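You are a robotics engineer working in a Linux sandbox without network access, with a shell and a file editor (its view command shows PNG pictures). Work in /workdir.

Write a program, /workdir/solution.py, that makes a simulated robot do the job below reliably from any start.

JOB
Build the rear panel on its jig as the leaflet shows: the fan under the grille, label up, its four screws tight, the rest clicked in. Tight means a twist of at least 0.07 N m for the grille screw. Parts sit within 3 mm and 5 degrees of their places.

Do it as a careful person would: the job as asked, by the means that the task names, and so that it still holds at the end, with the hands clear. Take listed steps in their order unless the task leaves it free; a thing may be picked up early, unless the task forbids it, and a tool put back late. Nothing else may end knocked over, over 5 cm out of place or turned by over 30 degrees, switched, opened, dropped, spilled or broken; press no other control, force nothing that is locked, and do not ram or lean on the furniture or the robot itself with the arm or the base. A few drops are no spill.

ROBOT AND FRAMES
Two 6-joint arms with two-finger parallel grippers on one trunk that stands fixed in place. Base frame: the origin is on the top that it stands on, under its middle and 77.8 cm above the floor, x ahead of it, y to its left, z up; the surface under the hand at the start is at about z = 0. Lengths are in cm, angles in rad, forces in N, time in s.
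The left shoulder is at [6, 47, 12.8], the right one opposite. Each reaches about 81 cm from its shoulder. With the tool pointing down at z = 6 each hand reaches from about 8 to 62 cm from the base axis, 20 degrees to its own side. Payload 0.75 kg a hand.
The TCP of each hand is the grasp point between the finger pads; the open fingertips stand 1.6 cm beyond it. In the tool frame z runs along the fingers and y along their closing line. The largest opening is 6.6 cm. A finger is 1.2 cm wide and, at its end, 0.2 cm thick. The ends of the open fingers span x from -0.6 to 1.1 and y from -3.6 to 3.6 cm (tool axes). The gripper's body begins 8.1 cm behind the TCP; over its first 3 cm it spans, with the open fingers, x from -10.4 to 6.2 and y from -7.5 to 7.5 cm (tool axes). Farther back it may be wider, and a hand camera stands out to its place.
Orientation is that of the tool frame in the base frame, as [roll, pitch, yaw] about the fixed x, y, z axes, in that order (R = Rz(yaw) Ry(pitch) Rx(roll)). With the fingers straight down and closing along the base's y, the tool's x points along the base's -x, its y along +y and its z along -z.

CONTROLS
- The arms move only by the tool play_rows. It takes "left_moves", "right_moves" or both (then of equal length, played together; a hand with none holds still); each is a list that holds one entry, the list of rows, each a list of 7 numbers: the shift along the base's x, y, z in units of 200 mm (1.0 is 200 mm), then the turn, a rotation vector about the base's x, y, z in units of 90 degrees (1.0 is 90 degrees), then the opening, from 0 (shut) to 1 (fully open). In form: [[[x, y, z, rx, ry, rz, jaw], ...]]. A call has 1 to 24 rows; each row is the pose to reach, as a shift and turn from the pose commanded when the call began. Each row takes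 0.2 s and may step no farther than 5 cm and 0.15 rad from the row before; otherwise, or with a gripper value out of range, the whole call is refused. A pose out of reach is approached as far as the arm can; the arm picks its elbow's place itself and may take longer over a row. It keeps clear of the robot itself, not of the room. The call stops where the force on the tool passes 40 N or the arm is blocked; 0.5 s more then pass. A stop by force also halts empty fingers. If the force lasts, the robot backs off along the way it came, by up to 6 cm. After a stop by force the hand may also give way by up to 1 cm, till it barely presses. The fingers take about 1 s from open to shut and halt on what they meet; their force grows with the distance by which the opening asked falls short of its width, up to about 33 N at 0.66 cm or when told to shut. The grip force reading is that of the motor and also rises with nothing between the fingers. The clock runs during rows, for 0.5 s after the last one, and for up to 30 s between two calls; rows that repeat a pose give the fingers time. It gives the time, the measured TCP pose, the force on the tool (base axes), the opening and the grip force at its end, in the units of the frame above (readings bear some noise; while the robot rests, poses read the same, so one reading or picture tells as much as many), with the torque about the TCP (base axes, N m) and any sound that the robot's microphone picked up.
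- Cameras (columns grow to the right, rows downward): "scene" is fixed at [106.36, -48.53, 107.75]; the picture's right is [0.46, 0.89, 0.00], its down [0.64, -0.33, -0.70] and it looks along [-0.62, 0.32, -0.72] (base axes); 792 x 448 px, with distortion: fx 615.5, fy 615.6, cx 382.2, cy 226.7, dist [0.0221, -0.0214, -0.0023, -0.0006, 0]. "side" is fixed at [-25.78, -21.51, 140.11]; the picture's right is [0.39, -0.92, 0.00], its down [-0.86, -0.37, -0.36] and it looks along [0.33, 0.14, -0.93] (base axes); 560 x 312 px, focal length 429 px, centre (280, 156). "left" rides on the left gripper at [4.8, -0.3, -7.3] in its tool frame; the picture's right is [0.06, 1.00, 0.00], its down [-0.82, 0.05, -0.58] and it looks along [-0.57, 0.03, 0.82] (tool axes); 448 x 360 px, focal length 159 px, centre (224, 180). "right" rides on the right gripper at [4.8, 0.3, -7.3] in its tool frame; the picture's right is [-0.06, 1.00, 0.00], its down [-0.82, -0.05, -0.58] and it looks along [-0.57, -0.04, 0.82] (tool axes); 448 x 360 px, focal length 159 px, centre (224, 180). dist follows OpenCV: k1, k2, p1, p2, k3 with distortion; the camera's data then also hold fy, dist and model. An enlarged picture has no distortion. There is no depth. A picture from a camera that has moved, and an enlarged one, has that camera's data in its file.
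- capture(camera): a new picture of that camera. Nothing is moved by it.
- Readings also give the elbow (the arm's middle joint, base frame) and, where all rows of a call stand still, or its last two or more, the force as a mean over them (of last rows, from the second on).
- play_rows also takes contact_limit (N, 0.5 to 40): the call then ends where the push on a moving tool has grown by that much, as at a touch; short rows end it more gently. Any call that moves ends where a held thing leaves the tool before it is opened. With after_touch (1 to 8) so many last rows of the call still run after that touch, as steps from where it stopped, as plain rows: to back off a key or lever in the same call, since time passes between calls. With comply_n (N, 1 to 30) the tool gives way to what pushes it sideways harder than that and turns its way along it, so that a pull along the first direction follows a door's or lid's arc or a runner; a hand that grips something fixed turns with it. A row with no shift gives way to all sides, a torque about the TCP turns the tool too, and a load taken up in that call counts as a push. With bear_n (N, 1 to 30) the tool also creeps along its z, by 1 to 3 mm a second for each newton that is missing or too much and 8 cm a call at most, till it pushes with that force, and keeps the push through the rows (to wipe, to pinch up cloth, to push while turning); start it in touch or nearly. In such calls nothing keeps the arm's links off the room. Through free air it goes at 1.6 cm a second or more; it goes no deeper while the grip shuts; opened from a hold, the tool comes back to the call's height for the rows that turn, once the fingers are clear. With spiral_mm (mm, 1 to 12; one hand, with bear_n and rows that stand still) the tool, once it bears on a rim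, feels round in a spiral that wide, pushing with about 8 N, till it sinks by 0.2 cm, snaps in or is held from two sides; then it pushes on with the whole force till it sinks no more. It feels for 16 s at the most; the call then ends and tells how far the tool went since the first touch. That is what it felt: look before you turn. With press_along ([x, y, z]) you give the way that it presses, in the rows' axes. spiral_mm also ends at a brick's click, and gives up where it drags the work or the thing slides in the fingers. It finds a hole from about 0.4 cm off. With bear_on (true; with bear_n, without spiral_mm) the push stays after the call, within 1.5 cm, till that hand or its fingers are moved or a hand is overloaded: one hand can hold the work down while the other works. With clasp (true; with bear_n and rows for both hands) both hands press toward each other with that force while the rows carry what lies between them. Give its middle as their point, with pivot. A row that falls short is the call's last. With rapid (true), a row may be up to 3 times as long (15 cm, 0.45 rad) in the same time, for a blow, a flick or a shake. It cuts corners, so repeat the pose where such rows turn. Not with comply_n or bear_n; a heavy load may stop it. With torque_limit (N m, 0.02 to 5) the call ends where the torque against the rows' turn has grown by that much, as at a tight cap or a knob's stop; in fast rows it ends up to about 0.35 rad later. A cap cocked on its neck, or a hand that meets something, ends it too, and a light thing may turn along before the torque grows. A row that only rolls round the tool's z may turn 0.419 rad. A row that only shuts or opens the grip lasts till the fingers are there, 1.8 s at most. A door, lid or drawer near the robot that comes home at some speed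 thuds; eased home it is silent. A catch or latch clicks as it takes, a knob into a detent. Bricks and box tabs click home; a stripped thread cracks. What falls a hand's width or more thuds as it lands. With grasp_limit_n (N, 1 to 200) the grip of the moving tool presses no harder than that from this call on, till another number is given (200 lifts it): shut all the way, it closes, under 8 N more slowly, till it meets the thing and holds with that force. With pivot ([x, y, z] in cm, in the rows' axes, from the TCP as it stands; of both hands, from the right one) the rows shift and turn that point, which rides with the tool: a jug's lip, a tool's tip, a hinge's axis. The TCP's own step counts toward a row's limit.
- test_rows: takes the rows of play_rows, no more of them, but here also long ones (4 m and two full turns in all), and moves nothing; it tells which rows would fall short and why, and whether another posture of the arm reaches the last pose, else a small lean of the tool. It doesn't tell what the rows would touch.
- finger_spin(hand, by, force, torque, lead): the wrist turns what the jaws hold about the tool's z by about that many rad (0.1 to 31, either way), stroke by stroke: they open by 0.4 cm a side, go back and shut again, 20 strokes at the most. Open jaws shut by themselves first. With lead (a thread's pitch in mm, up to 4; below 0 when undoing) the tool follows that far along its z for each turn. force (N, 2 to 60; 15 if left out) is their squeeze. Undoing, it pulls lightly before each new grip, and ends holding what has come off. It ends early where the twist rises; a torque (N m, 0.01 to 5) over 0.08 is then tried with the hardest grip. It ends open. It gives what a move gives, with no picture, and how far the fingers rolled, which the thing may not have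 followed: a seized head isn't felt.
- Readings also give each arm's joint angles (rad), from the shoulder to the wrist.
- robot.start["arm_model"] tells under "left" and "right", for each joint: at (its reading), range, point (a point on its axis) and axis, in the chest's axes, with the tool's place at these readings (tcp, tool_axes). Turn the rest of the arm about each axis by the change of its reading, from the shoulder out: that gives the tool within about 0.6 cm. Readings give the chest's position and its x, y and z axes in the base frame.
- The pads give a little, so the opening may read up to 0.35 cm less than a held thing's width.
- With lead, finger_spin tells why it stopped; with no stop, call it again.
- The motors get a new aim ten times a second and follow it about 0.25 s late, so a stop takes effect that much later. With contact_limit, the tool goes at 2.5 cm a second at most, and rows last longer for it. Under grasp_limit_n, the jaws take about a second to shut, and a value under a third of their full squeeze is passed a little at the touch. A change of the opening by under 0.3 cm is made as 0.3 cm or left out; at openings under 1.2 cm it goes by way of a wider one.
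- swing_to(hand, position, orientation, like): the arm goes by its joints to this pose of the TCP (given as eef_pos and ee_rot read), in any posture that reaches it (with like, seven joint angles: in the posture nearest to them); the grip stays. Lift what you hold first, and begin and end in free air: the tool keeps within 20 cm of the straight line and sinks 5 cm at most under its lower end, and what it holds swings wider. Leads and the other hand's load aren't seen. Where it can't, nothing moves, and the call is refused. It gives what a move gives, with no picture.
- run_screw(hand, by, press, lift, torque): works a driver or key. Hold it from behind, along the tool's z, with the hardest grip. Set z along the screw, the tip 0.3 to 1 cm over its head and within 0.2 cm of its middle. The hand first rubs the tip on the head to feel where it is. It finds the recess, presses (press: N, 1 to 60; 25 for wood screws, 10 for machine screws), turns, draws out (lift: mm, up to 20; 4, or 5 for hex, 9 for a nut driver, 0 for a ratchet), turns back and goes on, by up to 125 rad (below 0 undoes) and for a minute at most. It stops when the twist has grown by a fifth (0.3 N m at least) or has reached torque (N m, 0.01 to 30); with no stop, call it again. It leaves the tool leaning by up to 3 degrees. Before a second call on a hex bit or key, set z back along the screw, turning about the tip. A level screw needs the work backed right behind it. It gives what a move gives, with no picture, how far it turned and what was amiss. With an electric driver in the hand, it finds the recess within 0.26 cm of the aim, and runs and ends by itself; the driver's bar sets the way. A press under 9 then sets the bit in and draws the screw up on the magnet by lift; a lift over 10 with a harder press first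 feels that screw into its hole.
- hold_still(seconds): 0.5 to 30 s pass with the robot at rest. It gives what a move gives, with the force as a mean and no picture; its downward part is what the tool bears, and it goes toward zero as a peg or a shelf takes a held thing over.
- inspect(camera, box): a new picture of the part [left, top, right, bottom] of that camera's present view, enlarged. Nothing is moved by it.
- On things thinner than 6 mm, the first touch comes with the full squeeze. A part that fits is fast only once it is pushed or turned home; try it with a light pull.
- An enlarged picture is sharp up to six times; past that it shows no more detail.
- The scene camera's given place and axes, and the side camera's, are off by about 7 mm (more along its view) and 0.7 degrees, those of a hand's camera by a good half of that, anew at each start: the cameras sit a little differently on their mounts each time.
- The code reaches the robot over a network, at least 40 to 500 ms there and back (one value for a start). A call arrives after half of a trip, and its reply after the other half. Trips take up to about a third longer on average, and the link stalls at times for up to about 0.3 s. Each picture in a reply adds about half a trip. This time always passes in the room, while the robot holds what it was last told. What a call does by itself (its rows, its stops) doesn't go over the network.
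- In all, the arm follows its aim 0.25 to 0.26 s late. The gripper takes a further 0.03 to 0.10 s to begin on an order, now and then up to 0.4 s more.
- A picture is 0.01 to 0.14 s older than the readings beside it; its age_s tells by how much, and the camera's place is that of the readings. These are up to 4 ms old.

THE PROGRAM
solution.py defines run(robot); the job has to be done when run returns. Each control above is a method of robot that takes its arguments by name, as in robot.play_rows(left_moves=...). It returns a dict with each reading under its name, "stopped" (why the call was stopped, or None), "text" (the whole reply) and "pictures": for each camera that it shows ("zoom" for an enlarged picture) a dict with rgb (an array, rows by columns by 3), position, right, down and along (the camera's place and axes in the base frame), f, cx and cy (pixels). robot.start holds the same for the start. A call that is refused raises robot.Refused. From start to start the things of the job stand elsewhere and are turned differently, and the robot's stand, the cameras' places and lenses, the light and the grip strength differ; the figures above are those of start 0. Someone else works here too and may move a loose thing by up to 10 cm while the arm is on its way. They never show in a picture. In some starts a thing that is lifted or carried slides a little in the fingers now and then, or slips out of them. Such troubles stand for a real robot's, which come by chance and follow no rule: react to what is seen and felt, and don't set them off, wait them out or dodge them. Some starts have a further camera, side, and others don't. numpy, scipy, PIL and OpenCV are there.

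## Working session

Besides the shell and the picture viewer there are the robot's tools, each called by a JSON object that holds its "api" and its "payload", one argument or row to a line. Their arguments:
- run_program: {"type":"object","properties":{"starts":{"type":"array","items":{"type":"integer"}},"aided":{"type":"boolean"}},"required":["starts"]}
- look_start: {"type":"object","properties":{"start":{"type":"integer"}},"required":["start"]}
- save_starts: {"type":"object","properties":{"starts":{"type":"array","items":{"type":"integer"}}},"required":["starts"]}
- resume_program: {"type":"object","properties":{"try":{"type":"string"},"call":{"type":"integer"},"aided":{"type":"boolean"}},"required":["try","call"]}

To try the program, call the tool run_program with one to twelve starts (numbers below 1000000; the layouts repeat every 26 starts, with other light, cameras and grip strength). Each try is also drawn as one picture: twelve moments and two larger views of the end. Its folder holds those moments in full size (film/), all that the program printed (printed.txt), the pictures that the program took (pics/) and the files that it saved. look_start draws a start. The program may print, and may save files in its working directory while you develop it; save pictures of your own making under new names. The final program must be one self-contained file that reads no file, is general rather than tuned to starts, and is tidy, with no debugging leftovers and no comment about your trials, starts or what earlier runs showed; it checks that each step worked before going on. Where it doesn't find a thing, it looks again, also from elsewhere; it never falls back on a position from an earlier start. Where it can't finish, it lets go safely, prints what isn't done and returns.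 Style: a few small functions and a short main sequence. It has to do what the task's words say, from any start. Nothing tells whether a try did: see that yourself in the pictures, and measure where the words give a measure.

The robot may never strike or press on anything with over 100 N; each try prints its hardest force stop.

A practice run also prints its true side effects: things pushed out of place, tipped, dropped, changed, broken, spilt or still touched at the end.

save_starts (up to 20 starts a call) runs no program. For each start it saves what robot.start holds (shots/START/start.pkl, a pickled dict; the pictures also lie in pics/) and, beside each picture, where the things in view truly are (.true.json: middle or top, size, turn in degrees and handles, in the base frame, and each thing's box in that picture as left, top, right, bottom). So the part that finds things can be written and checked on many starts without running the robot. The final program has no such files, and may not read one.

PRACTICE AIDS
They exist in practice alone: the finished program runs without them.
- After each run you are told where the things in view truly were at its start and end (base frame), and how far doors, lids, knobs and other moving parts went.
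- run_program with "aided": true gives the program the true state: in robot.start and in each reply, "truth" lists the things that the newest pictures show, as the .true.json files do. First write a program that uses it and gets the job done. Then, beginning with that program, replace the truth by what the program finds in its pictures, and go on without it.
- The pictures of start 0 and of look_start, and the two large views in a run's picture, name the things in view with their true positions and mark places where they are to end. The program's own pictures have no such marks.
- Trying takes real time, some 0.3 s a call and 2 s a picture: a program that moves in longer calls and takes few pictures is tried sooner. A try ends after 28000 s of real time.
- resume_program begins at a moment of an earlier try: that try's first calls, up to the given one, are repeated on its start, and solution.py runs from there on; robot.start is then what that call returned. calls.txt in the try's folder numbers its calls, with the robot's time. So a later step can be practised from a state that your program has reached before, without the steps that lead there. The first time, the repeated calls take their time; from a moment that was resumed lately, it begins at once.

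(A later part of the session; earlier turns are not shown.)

```bash
cd /workdir; ls -la . w runs; wc -l w/*.py; cat solution.py
```

```text
.:
total 36
drwxr-xr-x  7 agent agent 4096 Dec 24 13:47 .
drwxr-xr-x 22 root  root  4096 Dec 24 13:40 ..
drwxr-xr-x  2 agent agent 4096 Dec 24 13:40 pics
drwxr-xr-x  7 agent agent 4096 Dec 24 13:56 runs
drwxr-xr-x 28 agent agent 4096 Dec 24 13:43 shots
-rw-r--r--  1 agent agent 1729 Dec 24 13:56 solution.py
drwxr-xr-x  3 agent agent 4096 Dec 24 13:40 start0
drwxr-xr-x  3 agent agent 4096 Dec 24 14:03 w

runs:
total 28
drwxr-xr-x 7 agent agent 4096 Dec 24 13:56 .
drwxr-xr-x 7 agent agent 4096 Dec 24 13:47 ..
drwxr-xr-x 3 agent agent 4096 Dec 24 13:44 003_start1
drwxr-xr-x 4 agent agent 4096 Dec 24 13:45 004_start1
drwxr-xr-x 4 agent agent 4096 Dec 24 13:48 005_start1
drwxr-xr-x 4 agent agent 4096 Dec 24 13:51 006_start1
drwxr-xr-x 4 agent agent 4096 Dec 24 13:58 007_start1

w:
total 5432
drwxr-xr-x 3 agent agent    4096 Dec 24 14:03 .
drwxr-xr-x 7 agent agent    4096 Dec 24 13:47 ..
drwxr-xr-x 2 agent agent    4096 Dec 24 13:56 __pycache__
-rw-r--r-- 1 agent agent    1488 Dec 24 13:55 ba1.py
-rw-r--r-- 1 agent agent    1173 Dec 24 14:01 ba2.py
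-rw-r--r-- 1 agent agent     985 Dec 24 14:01 fing.py
-rw-r--r-- 1 agent agent    8715 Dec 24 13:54 fit0.py
-rw-r--r-- 1 agent agent     508 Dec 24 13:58 fr1.py
-rw-r--r-- 1 agent agent    1404 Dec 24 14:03 fr2.py
-rw-r--r-- 1 agent agent    9132 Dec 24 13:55 kin1.pkl
-rw-r--r-- 1 agent agent     879 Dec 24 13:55 kin1.py
-rw-r--r-- 1 agent agent    4453 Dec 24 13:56 lib0.py
-rw-r--r-- 1 agent agent 1957509 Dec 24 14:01 m.png
-rw-r--r-- 1 agent agent 3484411 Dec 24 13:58 m2.png
-rw-r--r-- 1 agent agent    1965 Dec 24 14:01 models0.py
-rw-r--r-- 1 agent agent     675 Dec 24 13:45 mont.py
-rw-r--r-- 1 agent agent    1745 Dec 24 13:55 par1.pkl
-rw-r--r-- 1 agent agent    1850 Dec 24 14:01 par2.pkl
-rw-r--r-- 1 agent agent     691 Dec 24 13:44 sum.py
-rw-r--r-- 1 agent agent   22351 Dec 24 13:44 sum.txt
-rw-r--r-- 1 agent agent    1796 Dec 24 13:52 vis0.py
   31 w/ba1.py
   18 w/ba2.py
   22 w/fing.py
  149 w/fit0.py
   12 w/fr1.py
   28 w/fr2.py
   19 w/kin1.py
   91 w/lib0.py
   24 w/models0.py
   14 w/mont.py
   13 w/sum.py
   36 w/vis0.py
  457 total
import sys; sys.path.insert(0,'/workdir/w')
from lib0 import *
def run(robot):
  try:
    L=Arm(robot,'left');R=Arm(robot,'right')
    off=np.radians([-1.262,-0.244,-0.272,2.364,1.767,-0.633])
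    rng=np.random.default_rng(0)
    q0=L.kin.ik(tool((27,18,14)),L.q);jgo(L,q0)
    for push in (1,2,3):
        for i in range(8):
            qt=q0+rng.normal(size=6)*0.01
            print(push,1000*jgo(L,qt,push),1000*jgo(L,qt,push))
    def look(tag,P,az,el,dist,zoom):
        T=lookpose(P,az,el,dist)
        best=None
        for q6 in (-2,0,2):
            q=L.kin.ik(T,np.r_[L.q[:5],q6]);F=L.kin.fk(q)
            q[5]=(q[5]+np.pi)%(2*np.pi)-np.pi
            if np.abs(F-T).max()<1e-3 and (q>L.kin.rng[:,0]+.05).all() and (q<L.kin.rng[:,1]-.05).all(): best=q
        if best is None: print('no',tag,az,el);return
        up=L.T.copy();up[2,3]=max(up[2,3],12);L.go(up,hold=0)
        T2=T.copy();T2[2,3]=max(T2[2,3],12)
        jgo(L,L.kin.ik(T2,best)-off);jgo(L,best-off)
        L.shot(tag,zoom,(224,180-159*np.tan(np.radians(20))))
    for tag,P,azs,z in (('slot',(37.4,34,.8),(-86,4),3.5),('port',(45.8,38.3,.8),(20,-70),2.6),('inlet',(29.9,48.1,1.2),(-30,60),6),('rocker',(6.3,32.8,.8),(-170,-80),6),('fan',(8.3,15.4,1.2),(-117,-140),3.5),('screw',(31.7,5.1,1.4),(-85,-20),6)):
        for az,el,dist in ((azs[0],0,14),(azs[0],40,15),(azs[1],40,15),(azs[0],66,18),(azs[1],66,18)):
            look(tag,P,az,el,dist,z if el<60 else min(6,z*1.2))
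    for el,d in ((30,16),(60,20)): look('grommet',(12.2,-15.3,.7),-90,el,d,6)
    for P,az in (((42.3,24,0.5),-86),((40,18,0.5),-10),((30,23,3.5),-60),((21,23,3.5),-100),((25.7,15.7,1.5),-90)):
        for el,d in ((20,14),(64,20)): look('jig',P,az,el,d,3)
  finally: save()
```

```bash
cd /workdir; cat w/lib0.py; cat w/vis0.py; cat w/fit0.py
```

```text
import numpy as np, pickle, time
from scipy.spatial.transform import Rotation as Ro
np.set_printoptions(precision=3,suppress=True,linewidth=200)
DOWN=np.diag([-1.,1.,-1.])
def rot(v): return Ro.from_rotvec(v).as_matrix()
def logr(R): return Ro.from_matrix(R).as_rotvec()
def pose(p,R=np.eye(3)):
    T=np.eye(4);T[:3,:3]=R;T[:3,3]=p;return T
def tool(p,yaw=0,tilt=0):
    # tilt>0: camera looks more straight down (motor side down)
    return pose(p,rot([0,0,np.radians(yaw)])@rot([0,np.radians(tilt),0])@DOWN)
J=[0,1,3,4,5,6]
class Kin:
    def __init__(s,m,chest=(0,0,12.8)):
        s.at=np.array(m['at'])[J];s.pt=np.array(m['point'])[J]+chest;s.ax=np.array(m['axis'])[J]
        s.ax/=np.linalg.norm(s.ax,axis=1)[:,None]
        s.T0=pose(np.array(m['tcp'])+chest,Ro.from_matrix(np.array(m['tool_axes']).T).as_matrix()); s.rng=np.array(m['range'])[J]
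    def fk(s,q,jac=False):
        T=np.eye(4);A=[];P=[]
        for a,p,d in zip(s.ax,s.pt,q-s.at):
            A.append(T[:3,:3]@a);P.append(T[:3,:3]@p+T[:3,3])
            R=rot(a*d);T=T@pose(p-R@p,R)
        T=T@s.T0
        if not jac: return T
        A=np.array(A);P=np.array(P)
        return T,np.vstack([np.cross(A,T[:3,3]-P).T,A.T])
    def ik(s,T,q):
        q=q.copy()
        for i in range(30):
            F,Jm=s.fk(q,True)
            e=np.r_[T[:3,3]-F[:3,3],logr(T[:3,:3]@F[:3,:3].T)]
            d=np.linalg.lstsq(Jm,e,rcond=1e-6)[0]
            q+=d*min(1,0.4/(np.abs(d).max()+1e-12))
            if np.abs(d).max()<1e-7: break
        return q
def rd(r,side): return pose(r[side+'_eef_pos'],Ro.from_euler('xyz',r[side+'_ee_rot']).as_matrix())
LOG=[]
class Arm:
    def __init__(s,robot,side):
        s.robot=robot;s.side=side;s.kin=Kin(robot.start['arm_model'][side]) if 'arm_model' in robot.start else None
        s.take(robot.start);s.cmd=s.T.copy();s.jaw=1.0
    def take(s,r):
        s.r=r;s.T=rd(r,s.side);s.q=np.array(r[s.side+'_joint angles'])[J]
        s.F=np.array(r[s.side+'_ft_force']);s.M=np.array(r[s.side+'_moment']);s.w=r[s.side+'_gripper_width']
    def play(s,Ts,jaw=None,**k):
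        if jaw is not None:s.jaw=jaw
        for i in range(0,len(Ts),24):
            ch=Ts[i:i+24]
            rows=[[*map(float,(T[:3,3]-s.cmd[:3,3])/20),*map(float,logr(T[:3,:3]@s.cmd[:3,:3].T)/(np.pi/2)),float(s.jaw)] for T in ch]
            r=s.robot.play_rows(**{s.side+'_moves':[rows]},**k)
            s.take(r);s.cmd=ch[-1].copy()
            LOG.append(('move',s.side,s.cmd,{a:b for a,b in r.items() if a!='pictures'}))
            if r['stopped']:
                print('STOP',r['stopped']);s.cmd=s.T.copy();break
        return r
    def line(s,T,step=3.5,A=None):
        A=s.cmd if A is None else A
        d=T[:3,3]-A[:3,3];w=logr(T[:3,:3]@A[:3,:3].T)
        n=max(1,int(np.ceil(max(np.linalg.norm(d)/step,np.linalg.norm(w)/0.14))))
        return [pose(A[:3,3]+d*t,rot(w*t)@A[:3,:3]) for t in np.arange(1,n+1)/n]
    def go(s,T,step=3.5,hold=1,**k):
        return s.play(s.line(T,step)+[T]*hold,**k)
    def grip(s,jaw,**k): return s.play([s.cmd],jaw=jaw,**k)
    def shot(s,tag,zoom=1,c=(224,180),cam=None):
        cam=cam or s.side
        if zoom==1: r=s.robot.capture(camera=cam);p=r['pictures'][cam]
        else:
            w,h=224/zoom,180/zoom
            r=s.robot.inspect(camera=cam,box=[int(round(v)) for v in (c[0]-w,c[1]-h,c[0]+w,c[1]+h)]);p=r['pictures']['zoom']
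        LOG.append(('pic',s.side,tag,p,s.T.copy(),s.q.copy(),s.w,r.get('truth')))
        return p
def save(): pickle.dump(LOG,open('log.pkl','wb'))
BAND=np.array([.005,.006,.007,.010,.012,.005])
def qof(a): return a.kin.ik(a.T,a.q)
def jpath(a,q0,q1):
    n=2
    while True:
        Ts=[a.kin.fk(q0+(q1-q0)*t) for t in np.linspace(0,1,n)]
        if all(np.linalg.norm(A[:3,3]-B[:3,3])<4.5 and np.linalg.norm(logr(A[:3,:3]@B[:3,:3].T))<0.14 for A,B in zip(Ts,Ts[1:])): return Ts[1:]
        n+=1
def jgo(a,qt,push=2,k=1.0):
    q=qof(a);e=qt-q;qc=a.kin.ik(a.cmd,q)
    s=np.sign(e)*(abs(e)>0.0004)*BAND*k
    a.play(jpath(a,qc,qt+s)+[a.kin.fk(qt+s)]*(push-1)+[a.kin.fk(qt)])
    LOG.append(('fine',a.side,qt,q,s,push,qof(a)))
    return qt-qof(a)
def lookpose(P,az,el,dist):
    # az: heading of view, el: angle from vertical; the point appears 20 deg above the optical axis
    R=rot([0,0,np.radians(az)])@rot([0,np.radians(15-el),0])@DOWN
    v=rot([0,0,np.radians(az)])@[np.sin(np.radians(el)),0,-np.cos(np.radians(el))]
    return pose(np.array(P)-v*dist-R@[4.8,0,-7.3],R)
import numpy as np, cv2, json, pickle
from PIL import Image
from lib0 import *
class Cam:
    def __init__(s,p,T=None):
        s.rgb=p['rgb'];s.f=p['f'];s.c=np.array([p['cx'],p['cy']])-0.5
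        R=np.array([p['right'],p['down'],p['along']]).T
        s.T=pose(p['position'],Ro.from_matrix(R).as_matrix()) if T is None else T
    def proj(s,P):
        Q=(np.asarray(P,float)-s.T[:3,3])@s.T[:3,:3]
        return Q[...,:2]/Q[...,2:]*s.f+s.c
    def ray(s,uv):
        uv=np.asarray(uv,float)
        d=np.concatenate([(uv-s.c)/s.f,np.ones(uv.shape[:-1]+(1,))],-1)@s.T[:3,:3].T
        return d
    def onz(s,uv,z):
        d=s.ray(uv);return s.T[:3,3]+d*((z-s.T[2,3])/d[...,2:])
def loadpic(f):
    p=json.load(open(f[:-4]+'.json'));p['rgb']=np.array(Image.open(f).convert('RGB'));return p
def ortho(cam,T,x0,x1,y0,y1,k,z=0):
    xs=np.arange(x0,x1,1/k);ys=np.arange(y1,y0,-1/k)
    X,Y=np.meshgrid(xs,ys);P=np.stack([X,Y,np.full_like(X,z)],-1)@T[:3,:3].T+T[:3,3]
    uv=cam.proj(P).astype(np.float32)
    return cv2.remap(cam.rgb,uv[...,0],uv[...,1],cv2.INTER_CUBIC)
def grid(im,x0,x1,y0,y1,k,step=1):
    im=im.copy()
    for x in np.arange(np.ceil(x0/step)*step,x1,step):
        u=int(round((x-x0)*k));im[::4,u:u+1]=(255,255,0);cv2.putText(im,'%g'%round(x,2),(u+1,10),0,0.35,(255,0,0),1)
    for y in np.arange(np.ceil(y0/step)*step,y1,step):
        v=int(round((y1-y)*k));im[v:v+1,::4]=(255,255,0);cv2.putText(im,'%g'%round(y,2),(0,v-2),0,0.35,(255,0,0),1)
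    return im
def show(im,f='/workdir/w/m.png'): Image.fromarray(im).save(f)
def tile(ims,cols):
    H=max(i.shape[0] for i in ims);W=max(i.shape[1] for i in ims);o=np.zeros((H*((len(ims)+cols-1)//cols),W*cols,3),np.uint8)
    for k,i in enumerate(ims):o[k//cols*H:k//cols*H+i.shape[0],k%cols*W:k%cols*W+i.shape[1]]=i
    return o
from vis0 import *
from scipy.spatial import ConvexHull
from itertools import product
def block(x0,x1,y0,y1,z0,z1): return np.array(list(product((x0,x1),(y0,y1),(z0,z1))),float)
def slab(w,l,z0,z1,x=0,y=0): return block(x-w/2,x+w/2,y-l/2,y+l/2,z0,z1)
def ring(d,z,x=0,y=0,n=24):
    a=np.arange(n)*2*np.pi/n+0.01; return np.c_[x+d/2*np.cos(a),y+d/2*np.sin(a),np.full(n,z)]
def rect(w,l,z,x=0,y=0): return np.array([[x-w/2,y-l/2,z],[x+w/2,y-l/2,z],[x+w/2,y+l/2,z],[x-w/2,y+l/2,z]])
def lathe(*dz): return np.vstack([ring(d,z) for d,z in dz])
def apply(T,P): return np.asarray(P,float)@T[:3,:3].T+T[:3,3]
class Shape:
    """Convex solids, and outlines (holes, labels) drawn on upward faces."""
    def __init__(s,solids=(),outlines=(),holes=(),ref=None):
        s.V=np.vstack([*solids,*outlines,*holes]); s.planes=[]; E=[];N=[];k=0; s.solids=solids
        if ref is not None: s.E,s.N,s.planes=ref.E,ref.N,ref.planes; return
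        for P in solids:
            h=ConvexHull(P); s.planes.append(np.unique(h.equations.round(5),axis=0))
            for i,(tri,nb) in enumerate(zip(h.simplices,h.neighbors)):
                for c,j in enumerate(nb):
                    a,b=h.equations[i,:3],h.equations[j,:3]
                    if j>i and a@b<0.9999: E.append(np.delete(tri,c)+k);N.append((a,b))
            k+=len(P)
        for m,P in enumerate([*outlines,*holes]):
            for i in range(len(P)):
                j=(i+1)%len(P);E.append((k+i,k+j))
                w=np.cross((0,0,1),P[j]-P[i]);w/=np.linalg.norm(w)
                N.append(((0,0,1),w))
            k+=len(P)
        s.E=np.array(E);s.N=np.array(N,float)
    def hides(s,eye,P,eps=0.01):
        out=np.zeros(len(P),bool)
        for pl in s.planes:
            a=P@pl[:,:3].T+pl[:,3]+eps;b=pl[:,:3]@eye+pl[:,3]+eps
            with np.errstate(divide='ignore',invalid='ignore'): t=a/(a-b)
            lo=np.where((a>0)&(b<=0),t,0).max(1);hi=np.where((a<=0)&(b>0),t,1).min(1)
            out|=(lo<hi)&~((a>0)&(b>0)).any(1)
        return out
    def sample(s,cam,T,px=4,crease=True):
        eye=apply(np.linalg.inv(T),cam.T[:3,3]);A,B=s.V[s.E[:,0]],s.V[s.E[:,1]]
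        v=eye-(A+B)/2;dist=np.linalg.norm(v,axis=1);fr=np.einsum('ijk,ik->ij',s.N,v)>0
        use=(fr[:,0]!=fr[:,1])
        if crease: use|=fr.all(1)&((s.N[:,0]*s.N[:,1]).sum(1)<0.8)
        n=np.where(use,np.clip(np.linalg.norm(np.cross(B-A,v),axis=1)/dist**2*cam.f/px,0,400),0)
        c=np.r_[0,np.cumsum(n)];u=np.arange(0.5,c[-1]);e=np.searchsorted(c,u)-1;t=(u-c[e])/n[e]
        P=A[e]+(B-A)[e]*t[:,None];W=apply(T,P);uv=cam.proj(W);H,Wd=cam.rgb.shape[:2]
        ok=((W-cam.T[:3,3])@cam.T[:3,2]>1)&(uv>3).all(1)&(uv<(Wd-4,H-4)).all(1)
        e,t,P=e[ok],t[ok],P[ok]
        ok=~s.hides(eye,P)
        return e[ok],t[ok]
    def at(s,e,t):
        A,B=s.V[s.E[e,0]],s.V[s.E[e,1]];return A+(B-A)*t[:,None],(B-A)
def measure(cam,W,D,reach):
    uv=cam.proj(W);tn=cam.proj(W+D*1e-3)-uv;tn/=np.linalg.norm(tn,axis=1)[:,None];n=tn[:,::-1]*(1,-1)
    if not hasattr(cam,'img'): cam.img=cv2.GaussianBlur(cam.rgb.astype(np.float32),(0,0),0.7)
    s=np.arange(-reach-1.5,reach+1.51,0.5);pr=0
    for o in (-1.3,0,1.3):
        g=(uv[:,None]+s[None,:,None]*n[:,None]+o*tn[:,None]).astype(np.float32)
        pr=pr+cv2.remap(cam.img,g[...,0],g[...,1],cv2.INTER_CUBIC,borderMode=cv2.BORDER_REPLICATE)/3
    G=np.linalg.norm(pr[:,2:]-pr[:,:-2],axis=2);s=s[1:-1]
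    peak=(G[:,1:-1]>=G[:,2:])&(G[:,1:-1]>G[:,:-2])
    sc=np.where(peak,np.sqrt(G[:,1:-1])*np.exp(-0.7*(s[1:-1]/reach)**2),0)
    i=sc.argmax(1)+1;r=np.arange(len(W));a,b,c=G[r,i-1],G[r,i],G[r,i+1]
    d=s[i]+0.25*(a-c)/np.minimum(a-2*b+c,-1e-6)*(sc.max(1)>0)
    w=np.clip((b-3)/10,0,1)*(sc.max(1)>0)
    return uv+d[:,None]*n,n,d,w
def nudge(x,c=np.zeros(3)):
    R=rot(x[3:]);return pose(c-R@c+x[:3],R)
def fingermask(cam):
    g=cv2.GaussianBlur(cam.rgb,(0,0),1).max(2);m=(g<55).astype(np.uint8)
    n,l=cv2.connectedComponents(m);H=m.shape[0]
    keep=set(l[-1])|set(l[H//2:,0])|set(l[H//2:,-1]);keep.discard(0)
    return cv2.dilate(np.isin(l,list(keep)).astype(np.uint8),np.ones((9,9)))>0
def observe(cam,shape,T,reach,px=4,crease=True):
    e,t=shape.sample(cam,T,px,crease);P,D=shape.at(e,t);W=apply(T,P)
    if getattr(cam,'mask',None) is not None and len(e):
        uv=cam.proj(W).round().astype(int);ok=~cam.mask[uv[:,1],uv[:,0]];e,t,W,D=e[ok],t[ok],W[ok],D[ok]
    if len(e)==0: return e,t,np.zeros((0,2)),np.zeros((0,2)),np.zeros(0),np.zeros(0)
    return (e,t,*measure(cam,W,D@T[:3,:3].T,reach))
def jac(cam,W,n,c):
    Q=(W-cam.T[:3,3])@cam.T[:3,:3]
    g=(np.c_[n,-(n*Q[:,:2]).sum(1)/Q[:,2]]*cam.f/Q[:,2:])@cam.T[:3,:3].T
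    return np.c_[g,np.cross(W-c,g)]
def fitcam(cam,items,reaches=(12,8,5,3,2,2),prior=(3,3,3,.1,.1,.1)):
    X=np.zeros(6)
    for reach in reaches:
        obs=[]
        for sh,T in items:
            e,t,uv,n,d,w=observe(cam,sh,T,reach);obs.append((apply(T,sh.at(e,t)[0]),uv,n,w))
        W,uv,n,w=[np.concatenate(a) for a in zip(*obs)]
        for it in range(4):
            c=cam.T[:3,3].copy();d=((uv-cam.proj(W))*n).sum(1);Jm=-jac(cam,W,n,c)
            ww=w/(1+(d/(reach/4))**2);P=np.diag(1/np.array(prior)**2)
            x=np.linalg.solve((Jm.T*ww)@Jm+P,(Jm.T*ww)@d-P@X);X+=x
            cam.T=nudge(x,c)@cam.T
    return (w*(abs(d)<1)).mean(),len(d)
def overlay(cam,items,k=2,px=3,col=(255,0,0)):
    im=cv2.resize(cam.rgb,None,fx=k,fy=k,interpolation=cv2.INTER_CUBIC)
    for sh,T in items:
        e,t=sh.sample(cam,T,px);uv=((cam.proj(apply(T,sh.at(e,t)[0]))+0.5)*k).astype(int);im[uv[:,1],uv[:,0]]=col
    return im
def coarse(cam,items,reach=25,rots=(0,)):
    g=cv2.GaussianBlur(cam.rgb.astype(np.float32),(0,0),1.5);gx=cv2.Sobel(g,cv2.CV_32F,1,0)/8;gy=cv2.Sobel(g,cv2.CV_32F,0,1)/8
    best=(-1,);T0=cam.T.copy();H,Wd=gx.shape[:2]
    for a in rots:
        cam.T=T0@pose((0,0,0),rot([0,0,a]))
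        U=[];Nn=[]
        for sh,T in items:
            e,t=sh.sample(cam,T,8);P,D=sh.at(e,t);W=apply(T,P);uv=cam.proj(W);tn=cam.proj(apply(T,P+D*1e-3))-uv;tn/=np.linalg.norm(tn,axis=1)[:,None]
            U.append(uv);Nn.append(tn[:,::-1]*(1,-1))
        U=np.vstack(U).round().astype(int);Nn=np.vstack(Nn)
        for dx in range(-reach,reach+1,2):
            for dy in range(-reach,reach+1,2):
                x=np.clip(U[:,0]+dx,0,Wd-1);y=np.clip(U[:,1]+dy,0,H-1)
                sc=np.minimum(np.linalg.norm(gx[y,x]*Nn[:,:1]+gy[y,x]*Nn[:,1:],axis=1),15).mean()
                if sc>best[0]: best=(sc,a,dx,dy)
    _,a,dx,dy=best
    cam.T=T0@pose((0,0,0),rot([0,0,a]))@pose((0,0,0),rot([dy/cam.f,-dx/cam.f,0]))
    return best
def bundle(cams,makers,par,free,Ts,fixT=(0,),groups=None,reaches=(4,3,2,2),fixcam=False,verbose=True,crease=True):
    """makers[i](par,ref)->Shape, Ts[i] planar poses. cams share a correction per group."""
    groups=list(range(len(cams))) if groups is None else groups
    ng=max(groups)+1;no=len(makers);nx=len(free)+3*no+6*ng
    for reach in reaches:
        shapes=[m(par) for m in makers]
        obs=[[observe(c,sh,T,reach,crease=crease) for sh,T in zip(shapes,Ts)] for c in cams]
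        for it in range(3):
            sh0=[m(par,r) for m,r in zip(makers,shapes)]
            dV=[[(m({**par,k:par[k]+1e-4},r).V-s0.V)/1e-4 for k in free] for m,r,s0 in zip(makers,shapes,sh0)]
            Hs=np.zeros((nx,nx));b=np.zeros(nx);res=[]
            cen={g:c.T[:3,3].copy() for g,c in zip(groups,cams)}
            for c,g,ob in zip(cams,groups,obs):
                for i,(e,t,uv,n,_,w) in enumerate(ob):
                    if not len(e):continue
                    T=Ts[i];W=apply(T,sh0[i].at(e,t)[0]);d=((uv-c.proj(W))*n).sum(1)
                    Jm=np.zeros((len(d),nx));Jo=jac(c,W,n,T[:3,3]);E=sh0[i].E
                    for k in range(len(free)):
                        dv=dV[i][k];Jm[:,k]=(Jo[:,:3]*((dv[E[e,0]]*(1-t[:,None])+dv[E[e,1]]*t[:,None])@T[:3,:3].T)).sum(1)
                    if i not in fixT: Jm[:,len(free)+3*i:len(free)+3*i+3]=Jo[:,[0,1,5]]
                    o=len(free)+3*no+6*g
                    if not fixcam: Jm[:,o:o+6]=-jac(c,W,n,cen[g])
                    ww=w/(1+(d/(reach/4))**2);Hs+=(Jm.T*ww)@Jm;b+=(Jm.T*ww)@d;res.append(d[w>0.5])
            x=np.linalg.solve(Hs+np.eye(nx)*3,b)
            for k,v in zip(free,x):par[k]+=v
            for i in range(no):
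                v=x[len(free)+3*i:][:3];Ts[i]=nudge(np.r_[v[:2],0,0,0,v[2]],Ts[i][:3,3])@Ts[i]
            for c,g in zip(cams,groups): c.T=nudge(x[len(free)+3*no+6*g:][:6],cen[g])@c.T
        if verbose: print('reach',reach,'median |d|',np.median(abs(np.concatenate(res))).round(3))
    sd=np.sqrt(np.diag(np.linalg.inv(Hs+np.eye(nx)*1e-3)))
    if verbose: print(' '.join('%s=%.3f(%.3f)'%(k,par[k],s) for k,s in zip(free,sd)))
```

```bash
cd /workdir; cat w/models0.py w/ba2.py w/kin1.py w/fing.py w/fr2.py w/mont.py; head -c 5000 w/sum.txt
```

```text
from fit0 import *
PAR=dict(pl=33,pw=10,pt=.15,fh=1.55,ft=.12,rx=-14,ry=2.1,rw=1.95,rl=1.35,ix=-14,iy=-2,iw=2.75,il=2.0,fx=-8,fy=0,fs=2.5,fd=.55,g0=0,g1=4.4,gy=2.4,gd=1.62,ox=2.2,oy=-2.1,ow=10,ol=3,s0=8.9,sp=2.032,sw=1.16,sl=7,sy=0,
 jl=36.4,jw=12.8,jh=1,ph=3.5,px=1.4,py=1.2,p1=-3.0,p2=7,p3=15.8,pyy=4.4,p3y=4.4,nx=-8,ng=3.02,nt=.4,nl=1.1,nl2=1.1,nh=1.8,nL=.6,na=.55,nc=.3,gx=16.53,gyy=5.03,gt=.4,gl=1.8,gl2=1.2,gh=3.85,gL=.75,ga=.55,gc=.3,ne=0,ge=0,ne2=0,ge2=0)
def panel(p,ref=None):
    t=p['pt']
    holes=[rect(p['rw'],p['rl'],t,p['rx'],p['ry']),rect(p['iw'],p['il'],t,p['ix'],p['iy']),rect(p['ow'],p['ol'],t,p['ox'],p['oy'])]
    holes+=[rect(p['sw'],p['sl'],t,p['s0']+i*p['sp'],p['sy']) for i in range(4)]
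    holes+=[ring(p['gd'],t,p[k],p['gy']) for k in('g0','g1')]
    holes+=[ring(p['fd'],t,p['fx']+a*p['fs'],p['fy']+b*p['fs']) for a in(-1,1) for b in (-1,1)]
    return Shape([slab(p['pl'],p['pw']-2*p['ft'],0,t)]+[slab(p['pl'],p['ft'],0,p['fh'],0,s*(p['pw']-p['ft'])/2) for s in(-1,1)],holes,ref=ref)
def corner(cx,gx,gy,t,l,l2,z0,h,L,a,c,e,e2):
    out=[];prof=[(0,z0),(t,z0),(0,h),(c,h+L),(t,h+L)]
    for sx,sy in product((-1,1),repeat=2):
        out.append(np.array([(cx+sx*(gx+a),sy*b,z) for a,z in prof for b in (gy-l2,gy+t)]))
        out.append(np.array([(cx+sx*b,sy*(gy+a),z) for a,z in prof for b in (gx-l,gx)]))
    return out
def jig(p,ref=None):
    S=[slab(p['jl'],p['jw'],0,p['jh'])]
    S+=[slab(p['px'],p['py'],p['jh'],p['ph'],x,s*p['pyy']) for x in(p['p1'],p['p2']) for s in(-1,1)]
    S+=[slab(p['px'],p['py'],p['jh'],p['ph'],a*p['p3'],s*p['p3y']) for a in(-1,1) for s in(-1,1)]
    S+=corner(p['nx'],p['ng'],p['ng'],p['nt'],p['nl'],p['nl2'],p['jh'],p['nh'],p['nL'],p['na'],p['nc'],p['ne'],p['ne2'])
    S+=corner(0,p['gx'],p['gyy'],p['gt'],p['gl'],p['gl2'],p['jh'],p['gh'],p['gL'],p['ga'],p['gc'],p['ge'],p['ge2'])
    return Shape(S,ref=ref)
PAR.update(nt=.5,gt=.5,nL=.5,gL=.5,gh=3.95,pt=.2,fh=1.6,ft=.15,nl=1.25,gl2=1.3,ry=2.1)
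from models0 import *
_,Ts=pickle.load(open('par1.pkl','rb'));par=dict(PAR);par.update(ne2=.35,ge2=.35)
st=pickle.load(open('../shots/1/start.pkl','rb'));K=Kin(st['arm_model']['left'])
off=np.radians([-1.262,-0.244,-0.272,2.364,1.767,-0.633]);mo=np.r_[0.061,-0.057,0.183,np.radians([0.333,0.148,0.101])]
W=nudge(np.r_[0.171,-0.151,0,0,0,-0.014],np.array([42.3,10.1,0]))
def calcam(l):
    cam=Cam(l[3]);E=np.linalg.inv(l[4])@cam.T;cam.T=W@K.fk(K.ik(l[4],l[5])+off)@E@nudge(mo);cam.mask=fingermask(cam);return cam
if __name__=='__main__':
    it=[(panel(par),Ts[0]),(jig(par),Ts[1])];cams=[]
    for f in ('006','007'):
      for l in pickle.load(open(f'../runs/{f}_start1/log.pkl','rb')):
        if l[0]=='pic' and l[2] in ('a','b','jig'):
            cam=calcam(l);s=fitcam(cam,it,(8,5,4,3,2),(.1,.1,.1,.005,.005,.005));cams.append(cam)
    free=[k for k in par if k not in('pl','ft','pw','fh','na','ga','ne','ge','ne2','ge2')]
    bundle(cams,[panel,jig],par,free,Ts,reaches=(5,4,4,3,3,2,2))
    pickle.dump((par,Ts),open('par2.pkl','wb'))
    it=[(panel(par),Ts[0]),(jig(par),Ts[1])]
    0 and show(tile([overlay(cams[i],it,px=2)[::-1,::-1] for i in (-9,-6,-3,-2)],2))
from fit0 import *
from scipy.optimize import least_squares
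st=pickle.load(open('../shots/1/start.pkl','rb'))
K=Kin(st['arm_model']['left'])
D=pickle.load(open('kin1.pkl','rb'))
for Tc,Tc0,T,q in D[:16:3]:
    F=K.fk(q);print(F[:3,3]-T[:3,3],logr(F[:3,:3]@T[:3,:3].T),K.ik(T,q)-q, (np.linalg.inv(T)@Tc0)[:3,3])
def res(x,sub):
    out=[]
    for i in sub:
        Tc,Tc0,T,q=D[i];q=K.ik(T,q)
        E=np.linalg.inv(T)@Tc0
        P=nudge(np.r_[x[12:14],x[15],0,0,x[14]],np.array([42.3,10.1,0]))@K.fk(q+x[:6])@E@nudge(x[6:12])
        out.append(np.r_[Tc[:3,3]-P[:3,3],10*logr(Tc[:3,:3]@P[:3,:3].T)])
    return np.array(out)
sub=[i for i in range(16) if i!=10]
sd=np.r_[[.1]*6,[.3]*3,[.007]*3,.05,.05,.006,.1]
r=least_squares(lambda x:np.r_[res(x,sub).ravel()/0.03,x/sd],np.zeros(16))
print(np.degrees(r.x[:6]),r.x[6:9],np.degrees(r.x[9:12]),r.x[12:]);print(res(r.x,range(16)))
from fit0 import *
log=pickle.load(open('../runs/006_start1/log.pkl','rb'))
mo=np.r_[0.061,-0.057,0.183,np.radians([0.333,0.148,0.101])]
ps=[l for l in log if l[0]=='pic' and l[2] in('f','fz')]
FP=dict(xa=-.15,xb=.75,za=1.58,zb=1.78,t=.12,sa=.25,sb=.25,toe=.03,oa=.4,gap=.0)
def finger(p,w):
    out=[]
    for s in (-1,1):
        y=w/2+p['gap'];h=3.5
        out.append(np.array([(p['xa'],s*y,p['za']),(p['xb'],s*y,p['zb']),(p['xa'],s*(y+p['t']),p['za']),(p['xb'],s*(y+p['t']),p['zb']),
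          *[(x,s*yy,1.6-h) for x in (p['xa']-h*p['sa'],p['xb']+h*p['sb']) for yy in (y+h*p['toe'],y+p['t']+h*p['oa'])]]))
    return out
cams=[]
for l in ps:
    c=Cam(l[3]);c.T=np.linalg.inv(l[4])@c.T@nudge(mo);c.w=l[6];cams.append(c)
print(np.mean([c.T for c in cams],0))
if __name__=='__main__':
    ims=[]
    for c in cams[1:6:2]+[cams[4]]:
        c.rgb=(255*(c.rgb/255.)**0.55).astype(np.uint8)
        ims.append(overlay(c,[(Shape(finger(FP,c.w)),np.eye(4))],px=2))
    show(tile(ims,2))
from lib0 import *
st=pickle.load(open('../shots/1/start.pkl','rb'))
K=Kin(st['arm_model']['left'])
X=[];Y=[];Q=[]
T0=rd(st,'left')
for f in ('006','007'):
  for l in pickle.load(open(f'../runs/{f}_start1/log.pkl','rb')):
    if l[0]!='move' or l[1]!='left':continue
    r=l[3];T=rd(r,'left');q=K.ik(T,np.array(r['left_joint angles'])[J])
    C=l[2].copy();C[:3,:3]=C[:3,:3]@T0[:3,:3].T@DOWN
    if np.linalg.norm(C[:3,3]-T[:3,3])>3:continue
    qc=K.ik(C,q);_,Jm=K.fk(q,True);Jm[:3]/=100
    X.append(qc-q);Y.append(Jm.T@np.r_[r['left_ft_force'],r['left_moment']]);Q.append(q)
X=np.array(X);Y=np.array(Y);Q=np.array(Q)
r2=(6*np.cos(Q[:,1])+30*np.sin(Q[:,1])+30*np.sin(Q[:,1]+Q[:,2]))
for j in range(6):
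    A=np.c_[X[:,j],np.ones(len(X)),r2-35];c=np.linalg.lstsq(A,Y[:,j],rcond=None)[0]
    print(j,c,'res',np.std(A@c-Y[:,j]).round(3),'tau range',np.percentile(Y[:,j],[2,98]),'lag',np.percentile(X[:,j],[2,98]))
# analytic check
def Ry(a):return rot([0,a,0])
def Rz(a):return rot([0,0,a])
def fk(q,s):
    A=Rz(s*q[0])@Ry(q[1]);B=A@Ry(q[2]);C=B@Rz(s*q[3])@Ry(q[4])@Rz(s*q[5])
    return pose(np.array([6,-47*s,12.8])+A@[6,0,30]+30*B[:,2]+20*C[:,2],C)
for side,s in(('left',-1),('right',1)):
  for k in (0,1,5,13):
    m=pickle.load(open(f'../shots/{k}/start.pkl','rb'))['arm_model'][side]
    F=fk(np.array(m['at'])[J],s);print(F[:3,3]-m['tcp']-(0,0,12.8),abs(F[:3,:3].T-m['tool_axes']).max().round(4))
import sys,glob
from PIL import Image, ImageDraw
def mont(files,cols,out='w/m.png',scale=1.0,label=True):
    ims=[Image.open(f).convert('RGB') for f in files]
    ims=[m.resize((int(m.width*scale),int(m.height*scale)),Image.LANCZOS) if scale!=1 else m for m in ims]
    W=max(m.width for m in ims);H=max(m.height for m in ims)
    rows=(len(ims)+cols-1)//cols
    o=Image.new('RGB',(W*cols,H*rows))
    for i,m in enumerate(ims):
        if label: ImageDraw.Draw(m).text((2,2),files[i].split('/')[-1][:-4],fill=(255,255,0))
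        o.paste(m,((i%cols)*W,(i//cols)*H))
    o.save(out)
if __name__=='__main__':
    mont(sys.argv[3:],int(sys.argv[1]),scale=float(sys.argv[2]))
===== 0 ['scene', 'right', 'left', 'side'] [35.98, 21.41, 22.73] [34.87, -6.2, 22.6] [106.36 -48.53 107.75] [6.0, 47.0, 0.0]
   cross screwdriver [34.5, -28.6, 10.1] -90.0 1 
   exhaust fan [15.1, -4.4, 1.3] -85.0 0 
   grille screw [26.7, -5.8, 1.4] -34.0 75 
   grille screw [32.8, -8.6, 0.7] 41.0 180 
   grille screw [36.3, -19.0, 0.4] 0.0 75 
   grommet [14.6, -30.0, 0.7] 161.0 0 
   grommet [22.8, -46.9, 0.7] 113.0 0 
   port blank [33.0, 25.5, 0.9] -155.0 0 
   power inlet [33.5, 45.3, 1.3] 176.0 0 
   rear panel [40.4, 1.8, 0.8] -90.0 0 
   rear panel leaflet [59.3, -2.6, 13.3] -89.0 0 
   slot blank [17.6, 15.4, 0.9] -177.0 0 
   slot blank [21.9, 27.4, 0.9] -115.0 0 
   slot blank [40.6, 37.5, 0.9] 177.0 0 
   slot blank [49.0, 23.5, 0.9] -67.0 0 
   snap-in rocker [25.5, 34.8, 0.8] -49.0 82 
===== 1 ['scene', 'right', 'left', 'side'] [27.7, 39.48, 27.74] [39.57, -47.04, 20.46] [-13.66 -56.97  96.01] [6.0, 47.0, 0.0]
   electric cross screwdriver [34.4, -27.3, 15.9] -90.0 0 
   exhaust fan [8.3, 15.4, 1.3] -27.0 0 
   grille screw [11.7, -6.6, 0.4] -133.0 75 
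   grille screw [15.2, -9.6, 0.4] -131.0 75 
   grille screw [4.7, -21.3, 0.4] -16.0 75 
   grommet [12.2, -15.3, 0.7] 167.0 0 
   grommet [25.5, -29.4, 0.7] 157.0 0 
   port blank [45.8, 38.3, 0.9] -70.0 0 
   power inlet [29.9, 48.1, 1.3] -120.0 0 
   rear panel [42.3, 10.1, 0.8] -86.0 0 
   slot blank [17.7, 31.5, 0.9] 57.0 0 
   slot blank [21.8, 52.3, 0.9] 44.0 0 
   slot blank [37.4, 34.0, 0.9] -176.0 0 
   slot blank [43.6, 56.5, 0.9] 78.0 0 
   snap-in rocker [6.3, 32.8, 0.8] 10.0 82 
   {'name': 'way bar (green end pushed in: it drives in; red: o', 'centre': [33.9, -27.3, 10.8], 'moves': 'slides', 'axis': [-1.0, 0.0, -0.01], 'now': 0.5, 'shut_open': [-0.5, 0.5]}
===== 2 ['scene', 'right', 'left', 'side'] [32.06, 15.04, 22.72] [34.62, -7.65, 22.58] [-36.42 -67.37 112.93] [6.0, 47.0, 0.0]
   cross screwdriver [34.5, -28.6, 10.1] -90.0 1 
   exhaust fan [10.2, -1.2, 1.3] -179.0 0 
   grille screw [0.2, -12.2, 0.4] 9.0 75 
   grille screw [26.9, -4.4, 1.4] -161.0 75 
   grille screw [28.4, -8.6, 1.4] 108.0 75 
   grommet [13.9, -29.7, 0.7] 71.0 0 
   grommet [15.5, -12.5, 0.7] -99.0 0 
   port blank [53.3, 27.6, 0.9] 126.0 0 
   power inlet [10.0, 11.9, 1.3] 58.0 0 
   rear panel [41.4, -1.6, 0.8] -87.0 0 
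   rear panel leaflet [61.4, -9.9, 13.3] -84.0 0 
   slot blank [14.8, 18.6, 0.9] 4.0 0 
   slot blank [20.5, 26.6, 0.9] 14.0 0 
   slot blank [31.3, 27.4, 0.9] -28.0 0 
   slot blank [39.0, 25.4, 0.9] -149.0 0 
   snap-in rocker [24.8, 33.8, 0.8] 32.0 82 
===== 3 ['scene', 'right', 'left', 'side'] [35.07, 39.39, 25.5] [39.59, -47.02, 20.51] [-34.01 -57.88  77.36] [6.0, 47.0, 0.0]
   electric cross screwdriver [34.4, -27.3, 15.9] -90.0 0 
   exhaust fan [22.2, 39.6, 1.3] 93.0 0 
   grille screw [0.0, -17.8, 0.4] -108.0 75 
   grille screw [13.2, 7.9, 0.4] -125.0 75 
   grille screw [25.7, -15.0, 0.4] -159.0 75 
   grille screw [28.2, -6.0, 1.4] -106.0 75 
   grommet [12.5, -25.4, 0.7] -145.0 0 
   grommet [4.3, -6.8, 0.7] 54.0 0 
   port blank [25.6, 58.1, 0.9] -132.0 0 
   power inlet [32.0, 48.8, 1.3] 50.0 0 
   rear panel [41.8, 6.5, 0.8] 97.0 0 
   slot blank [13.8, 17.3, 0.9] 131.0 0 
   slot blank [35.6, 30.1, 0.9] -179.0 0 
   slot blank [46.6, 33.4, 0.9] -95.0 0 
   slot blank [54.9, 39.2, 0.9] 83.0 0 
   snap-in rocker [20.8, 31.4, 0.8] -99.0 82 
===== 4 ['scene', 'right', 'left', 'side'] [34.98, 42.02, 26.23] [28.97, 0.14, 22.5] [-39.27 -46.57 122.81] [6.0, 47.0, 0.0]
   cross screwdriver [34.5, -28.6, 10.1] -90.0 1 
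   exhaust fan [5.7, 30.4, 1.3] 145.0 0 
   grille screw [23.3, -2.0, 1.4] -174.0 75 
   grille screw [25.8, 1.2, 1.4] -179.0 75 
   grille screw [27.6, 5.2, 1.4] -136.0 75 
   grommet [12.8, -28.6, 0.7] 8.0 0 
   grommet [14.2, -18.1, 0.7] -18.0 0 
   port blank [21.9, 33.5, 0.9] 6.0 0 
   power inlet [13.7, 19.8, 1.3] 90.0 0 
   rear panel [41.2, 3.8, 0.8] -86.0 0 
   rear panel leaflet [61.9, -1.5, 13.3] -95.0 0 
   slot blank [33.5, 26.1, 0.9] 151.0 0 
   slot blank [38.3, 43.0, 0.9] -77.0 0 
   slot blank [50.4, 27.8, 0.9] 177.0 0 
   slot blank [6.5, 10.7, 0.9] 15.0 0 
   snap-in rocker [39.5, 28.3, 0.8] 61.0 82 
===== 5 ['scene', 'right', 'left', 'side'] [27.37, 22.53, 33.65] [29.04, -0.21, 22.58] [ -5.95 -64.16  75.97] [6.0, 47.0, 0.0]
   cross screwdriver [34.5, -23.6, 10.1] -90.0 1 
   exhaust fan [29.9, 38.7, 1.3] -150.0 0 
   grille screw [12.2, -4.1, 0.4] 27.0 75 
   grille screw [14.8, -22.4, 0.4] 128.0 75 
   grille screw [2.3, -18.2, 0.4] 84.0 75 
   grille screw [25.7, -18.8, 0.4] -121.0 75 
   grommet [26.9, -34.0, 0.7] -10.0 0 
   grommet [4.3, -13.1, 0.7] -69.0 0 
   port blank [40.1, 27.3, 0.9] -101.0 0 
   power inlet [11.5, 19.2, 1.3] -43.0 0 
   rear panel [39.8, 2.8, 0.8] -93.0 0 
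   slot blank [10.1, 4.2, 0.9] 99.0 0 
   slot blank [22.2, 29.3, 0.9] -39.0 0 
   slot blank [32.6, 26.0, 0.9] -10.0 0 
   slot blank [47.1, 35.9, 0.9] -14.0 0 
   snap-in rocker [37.5, 40.1, 0.8] 69.0 82 
===== 
```

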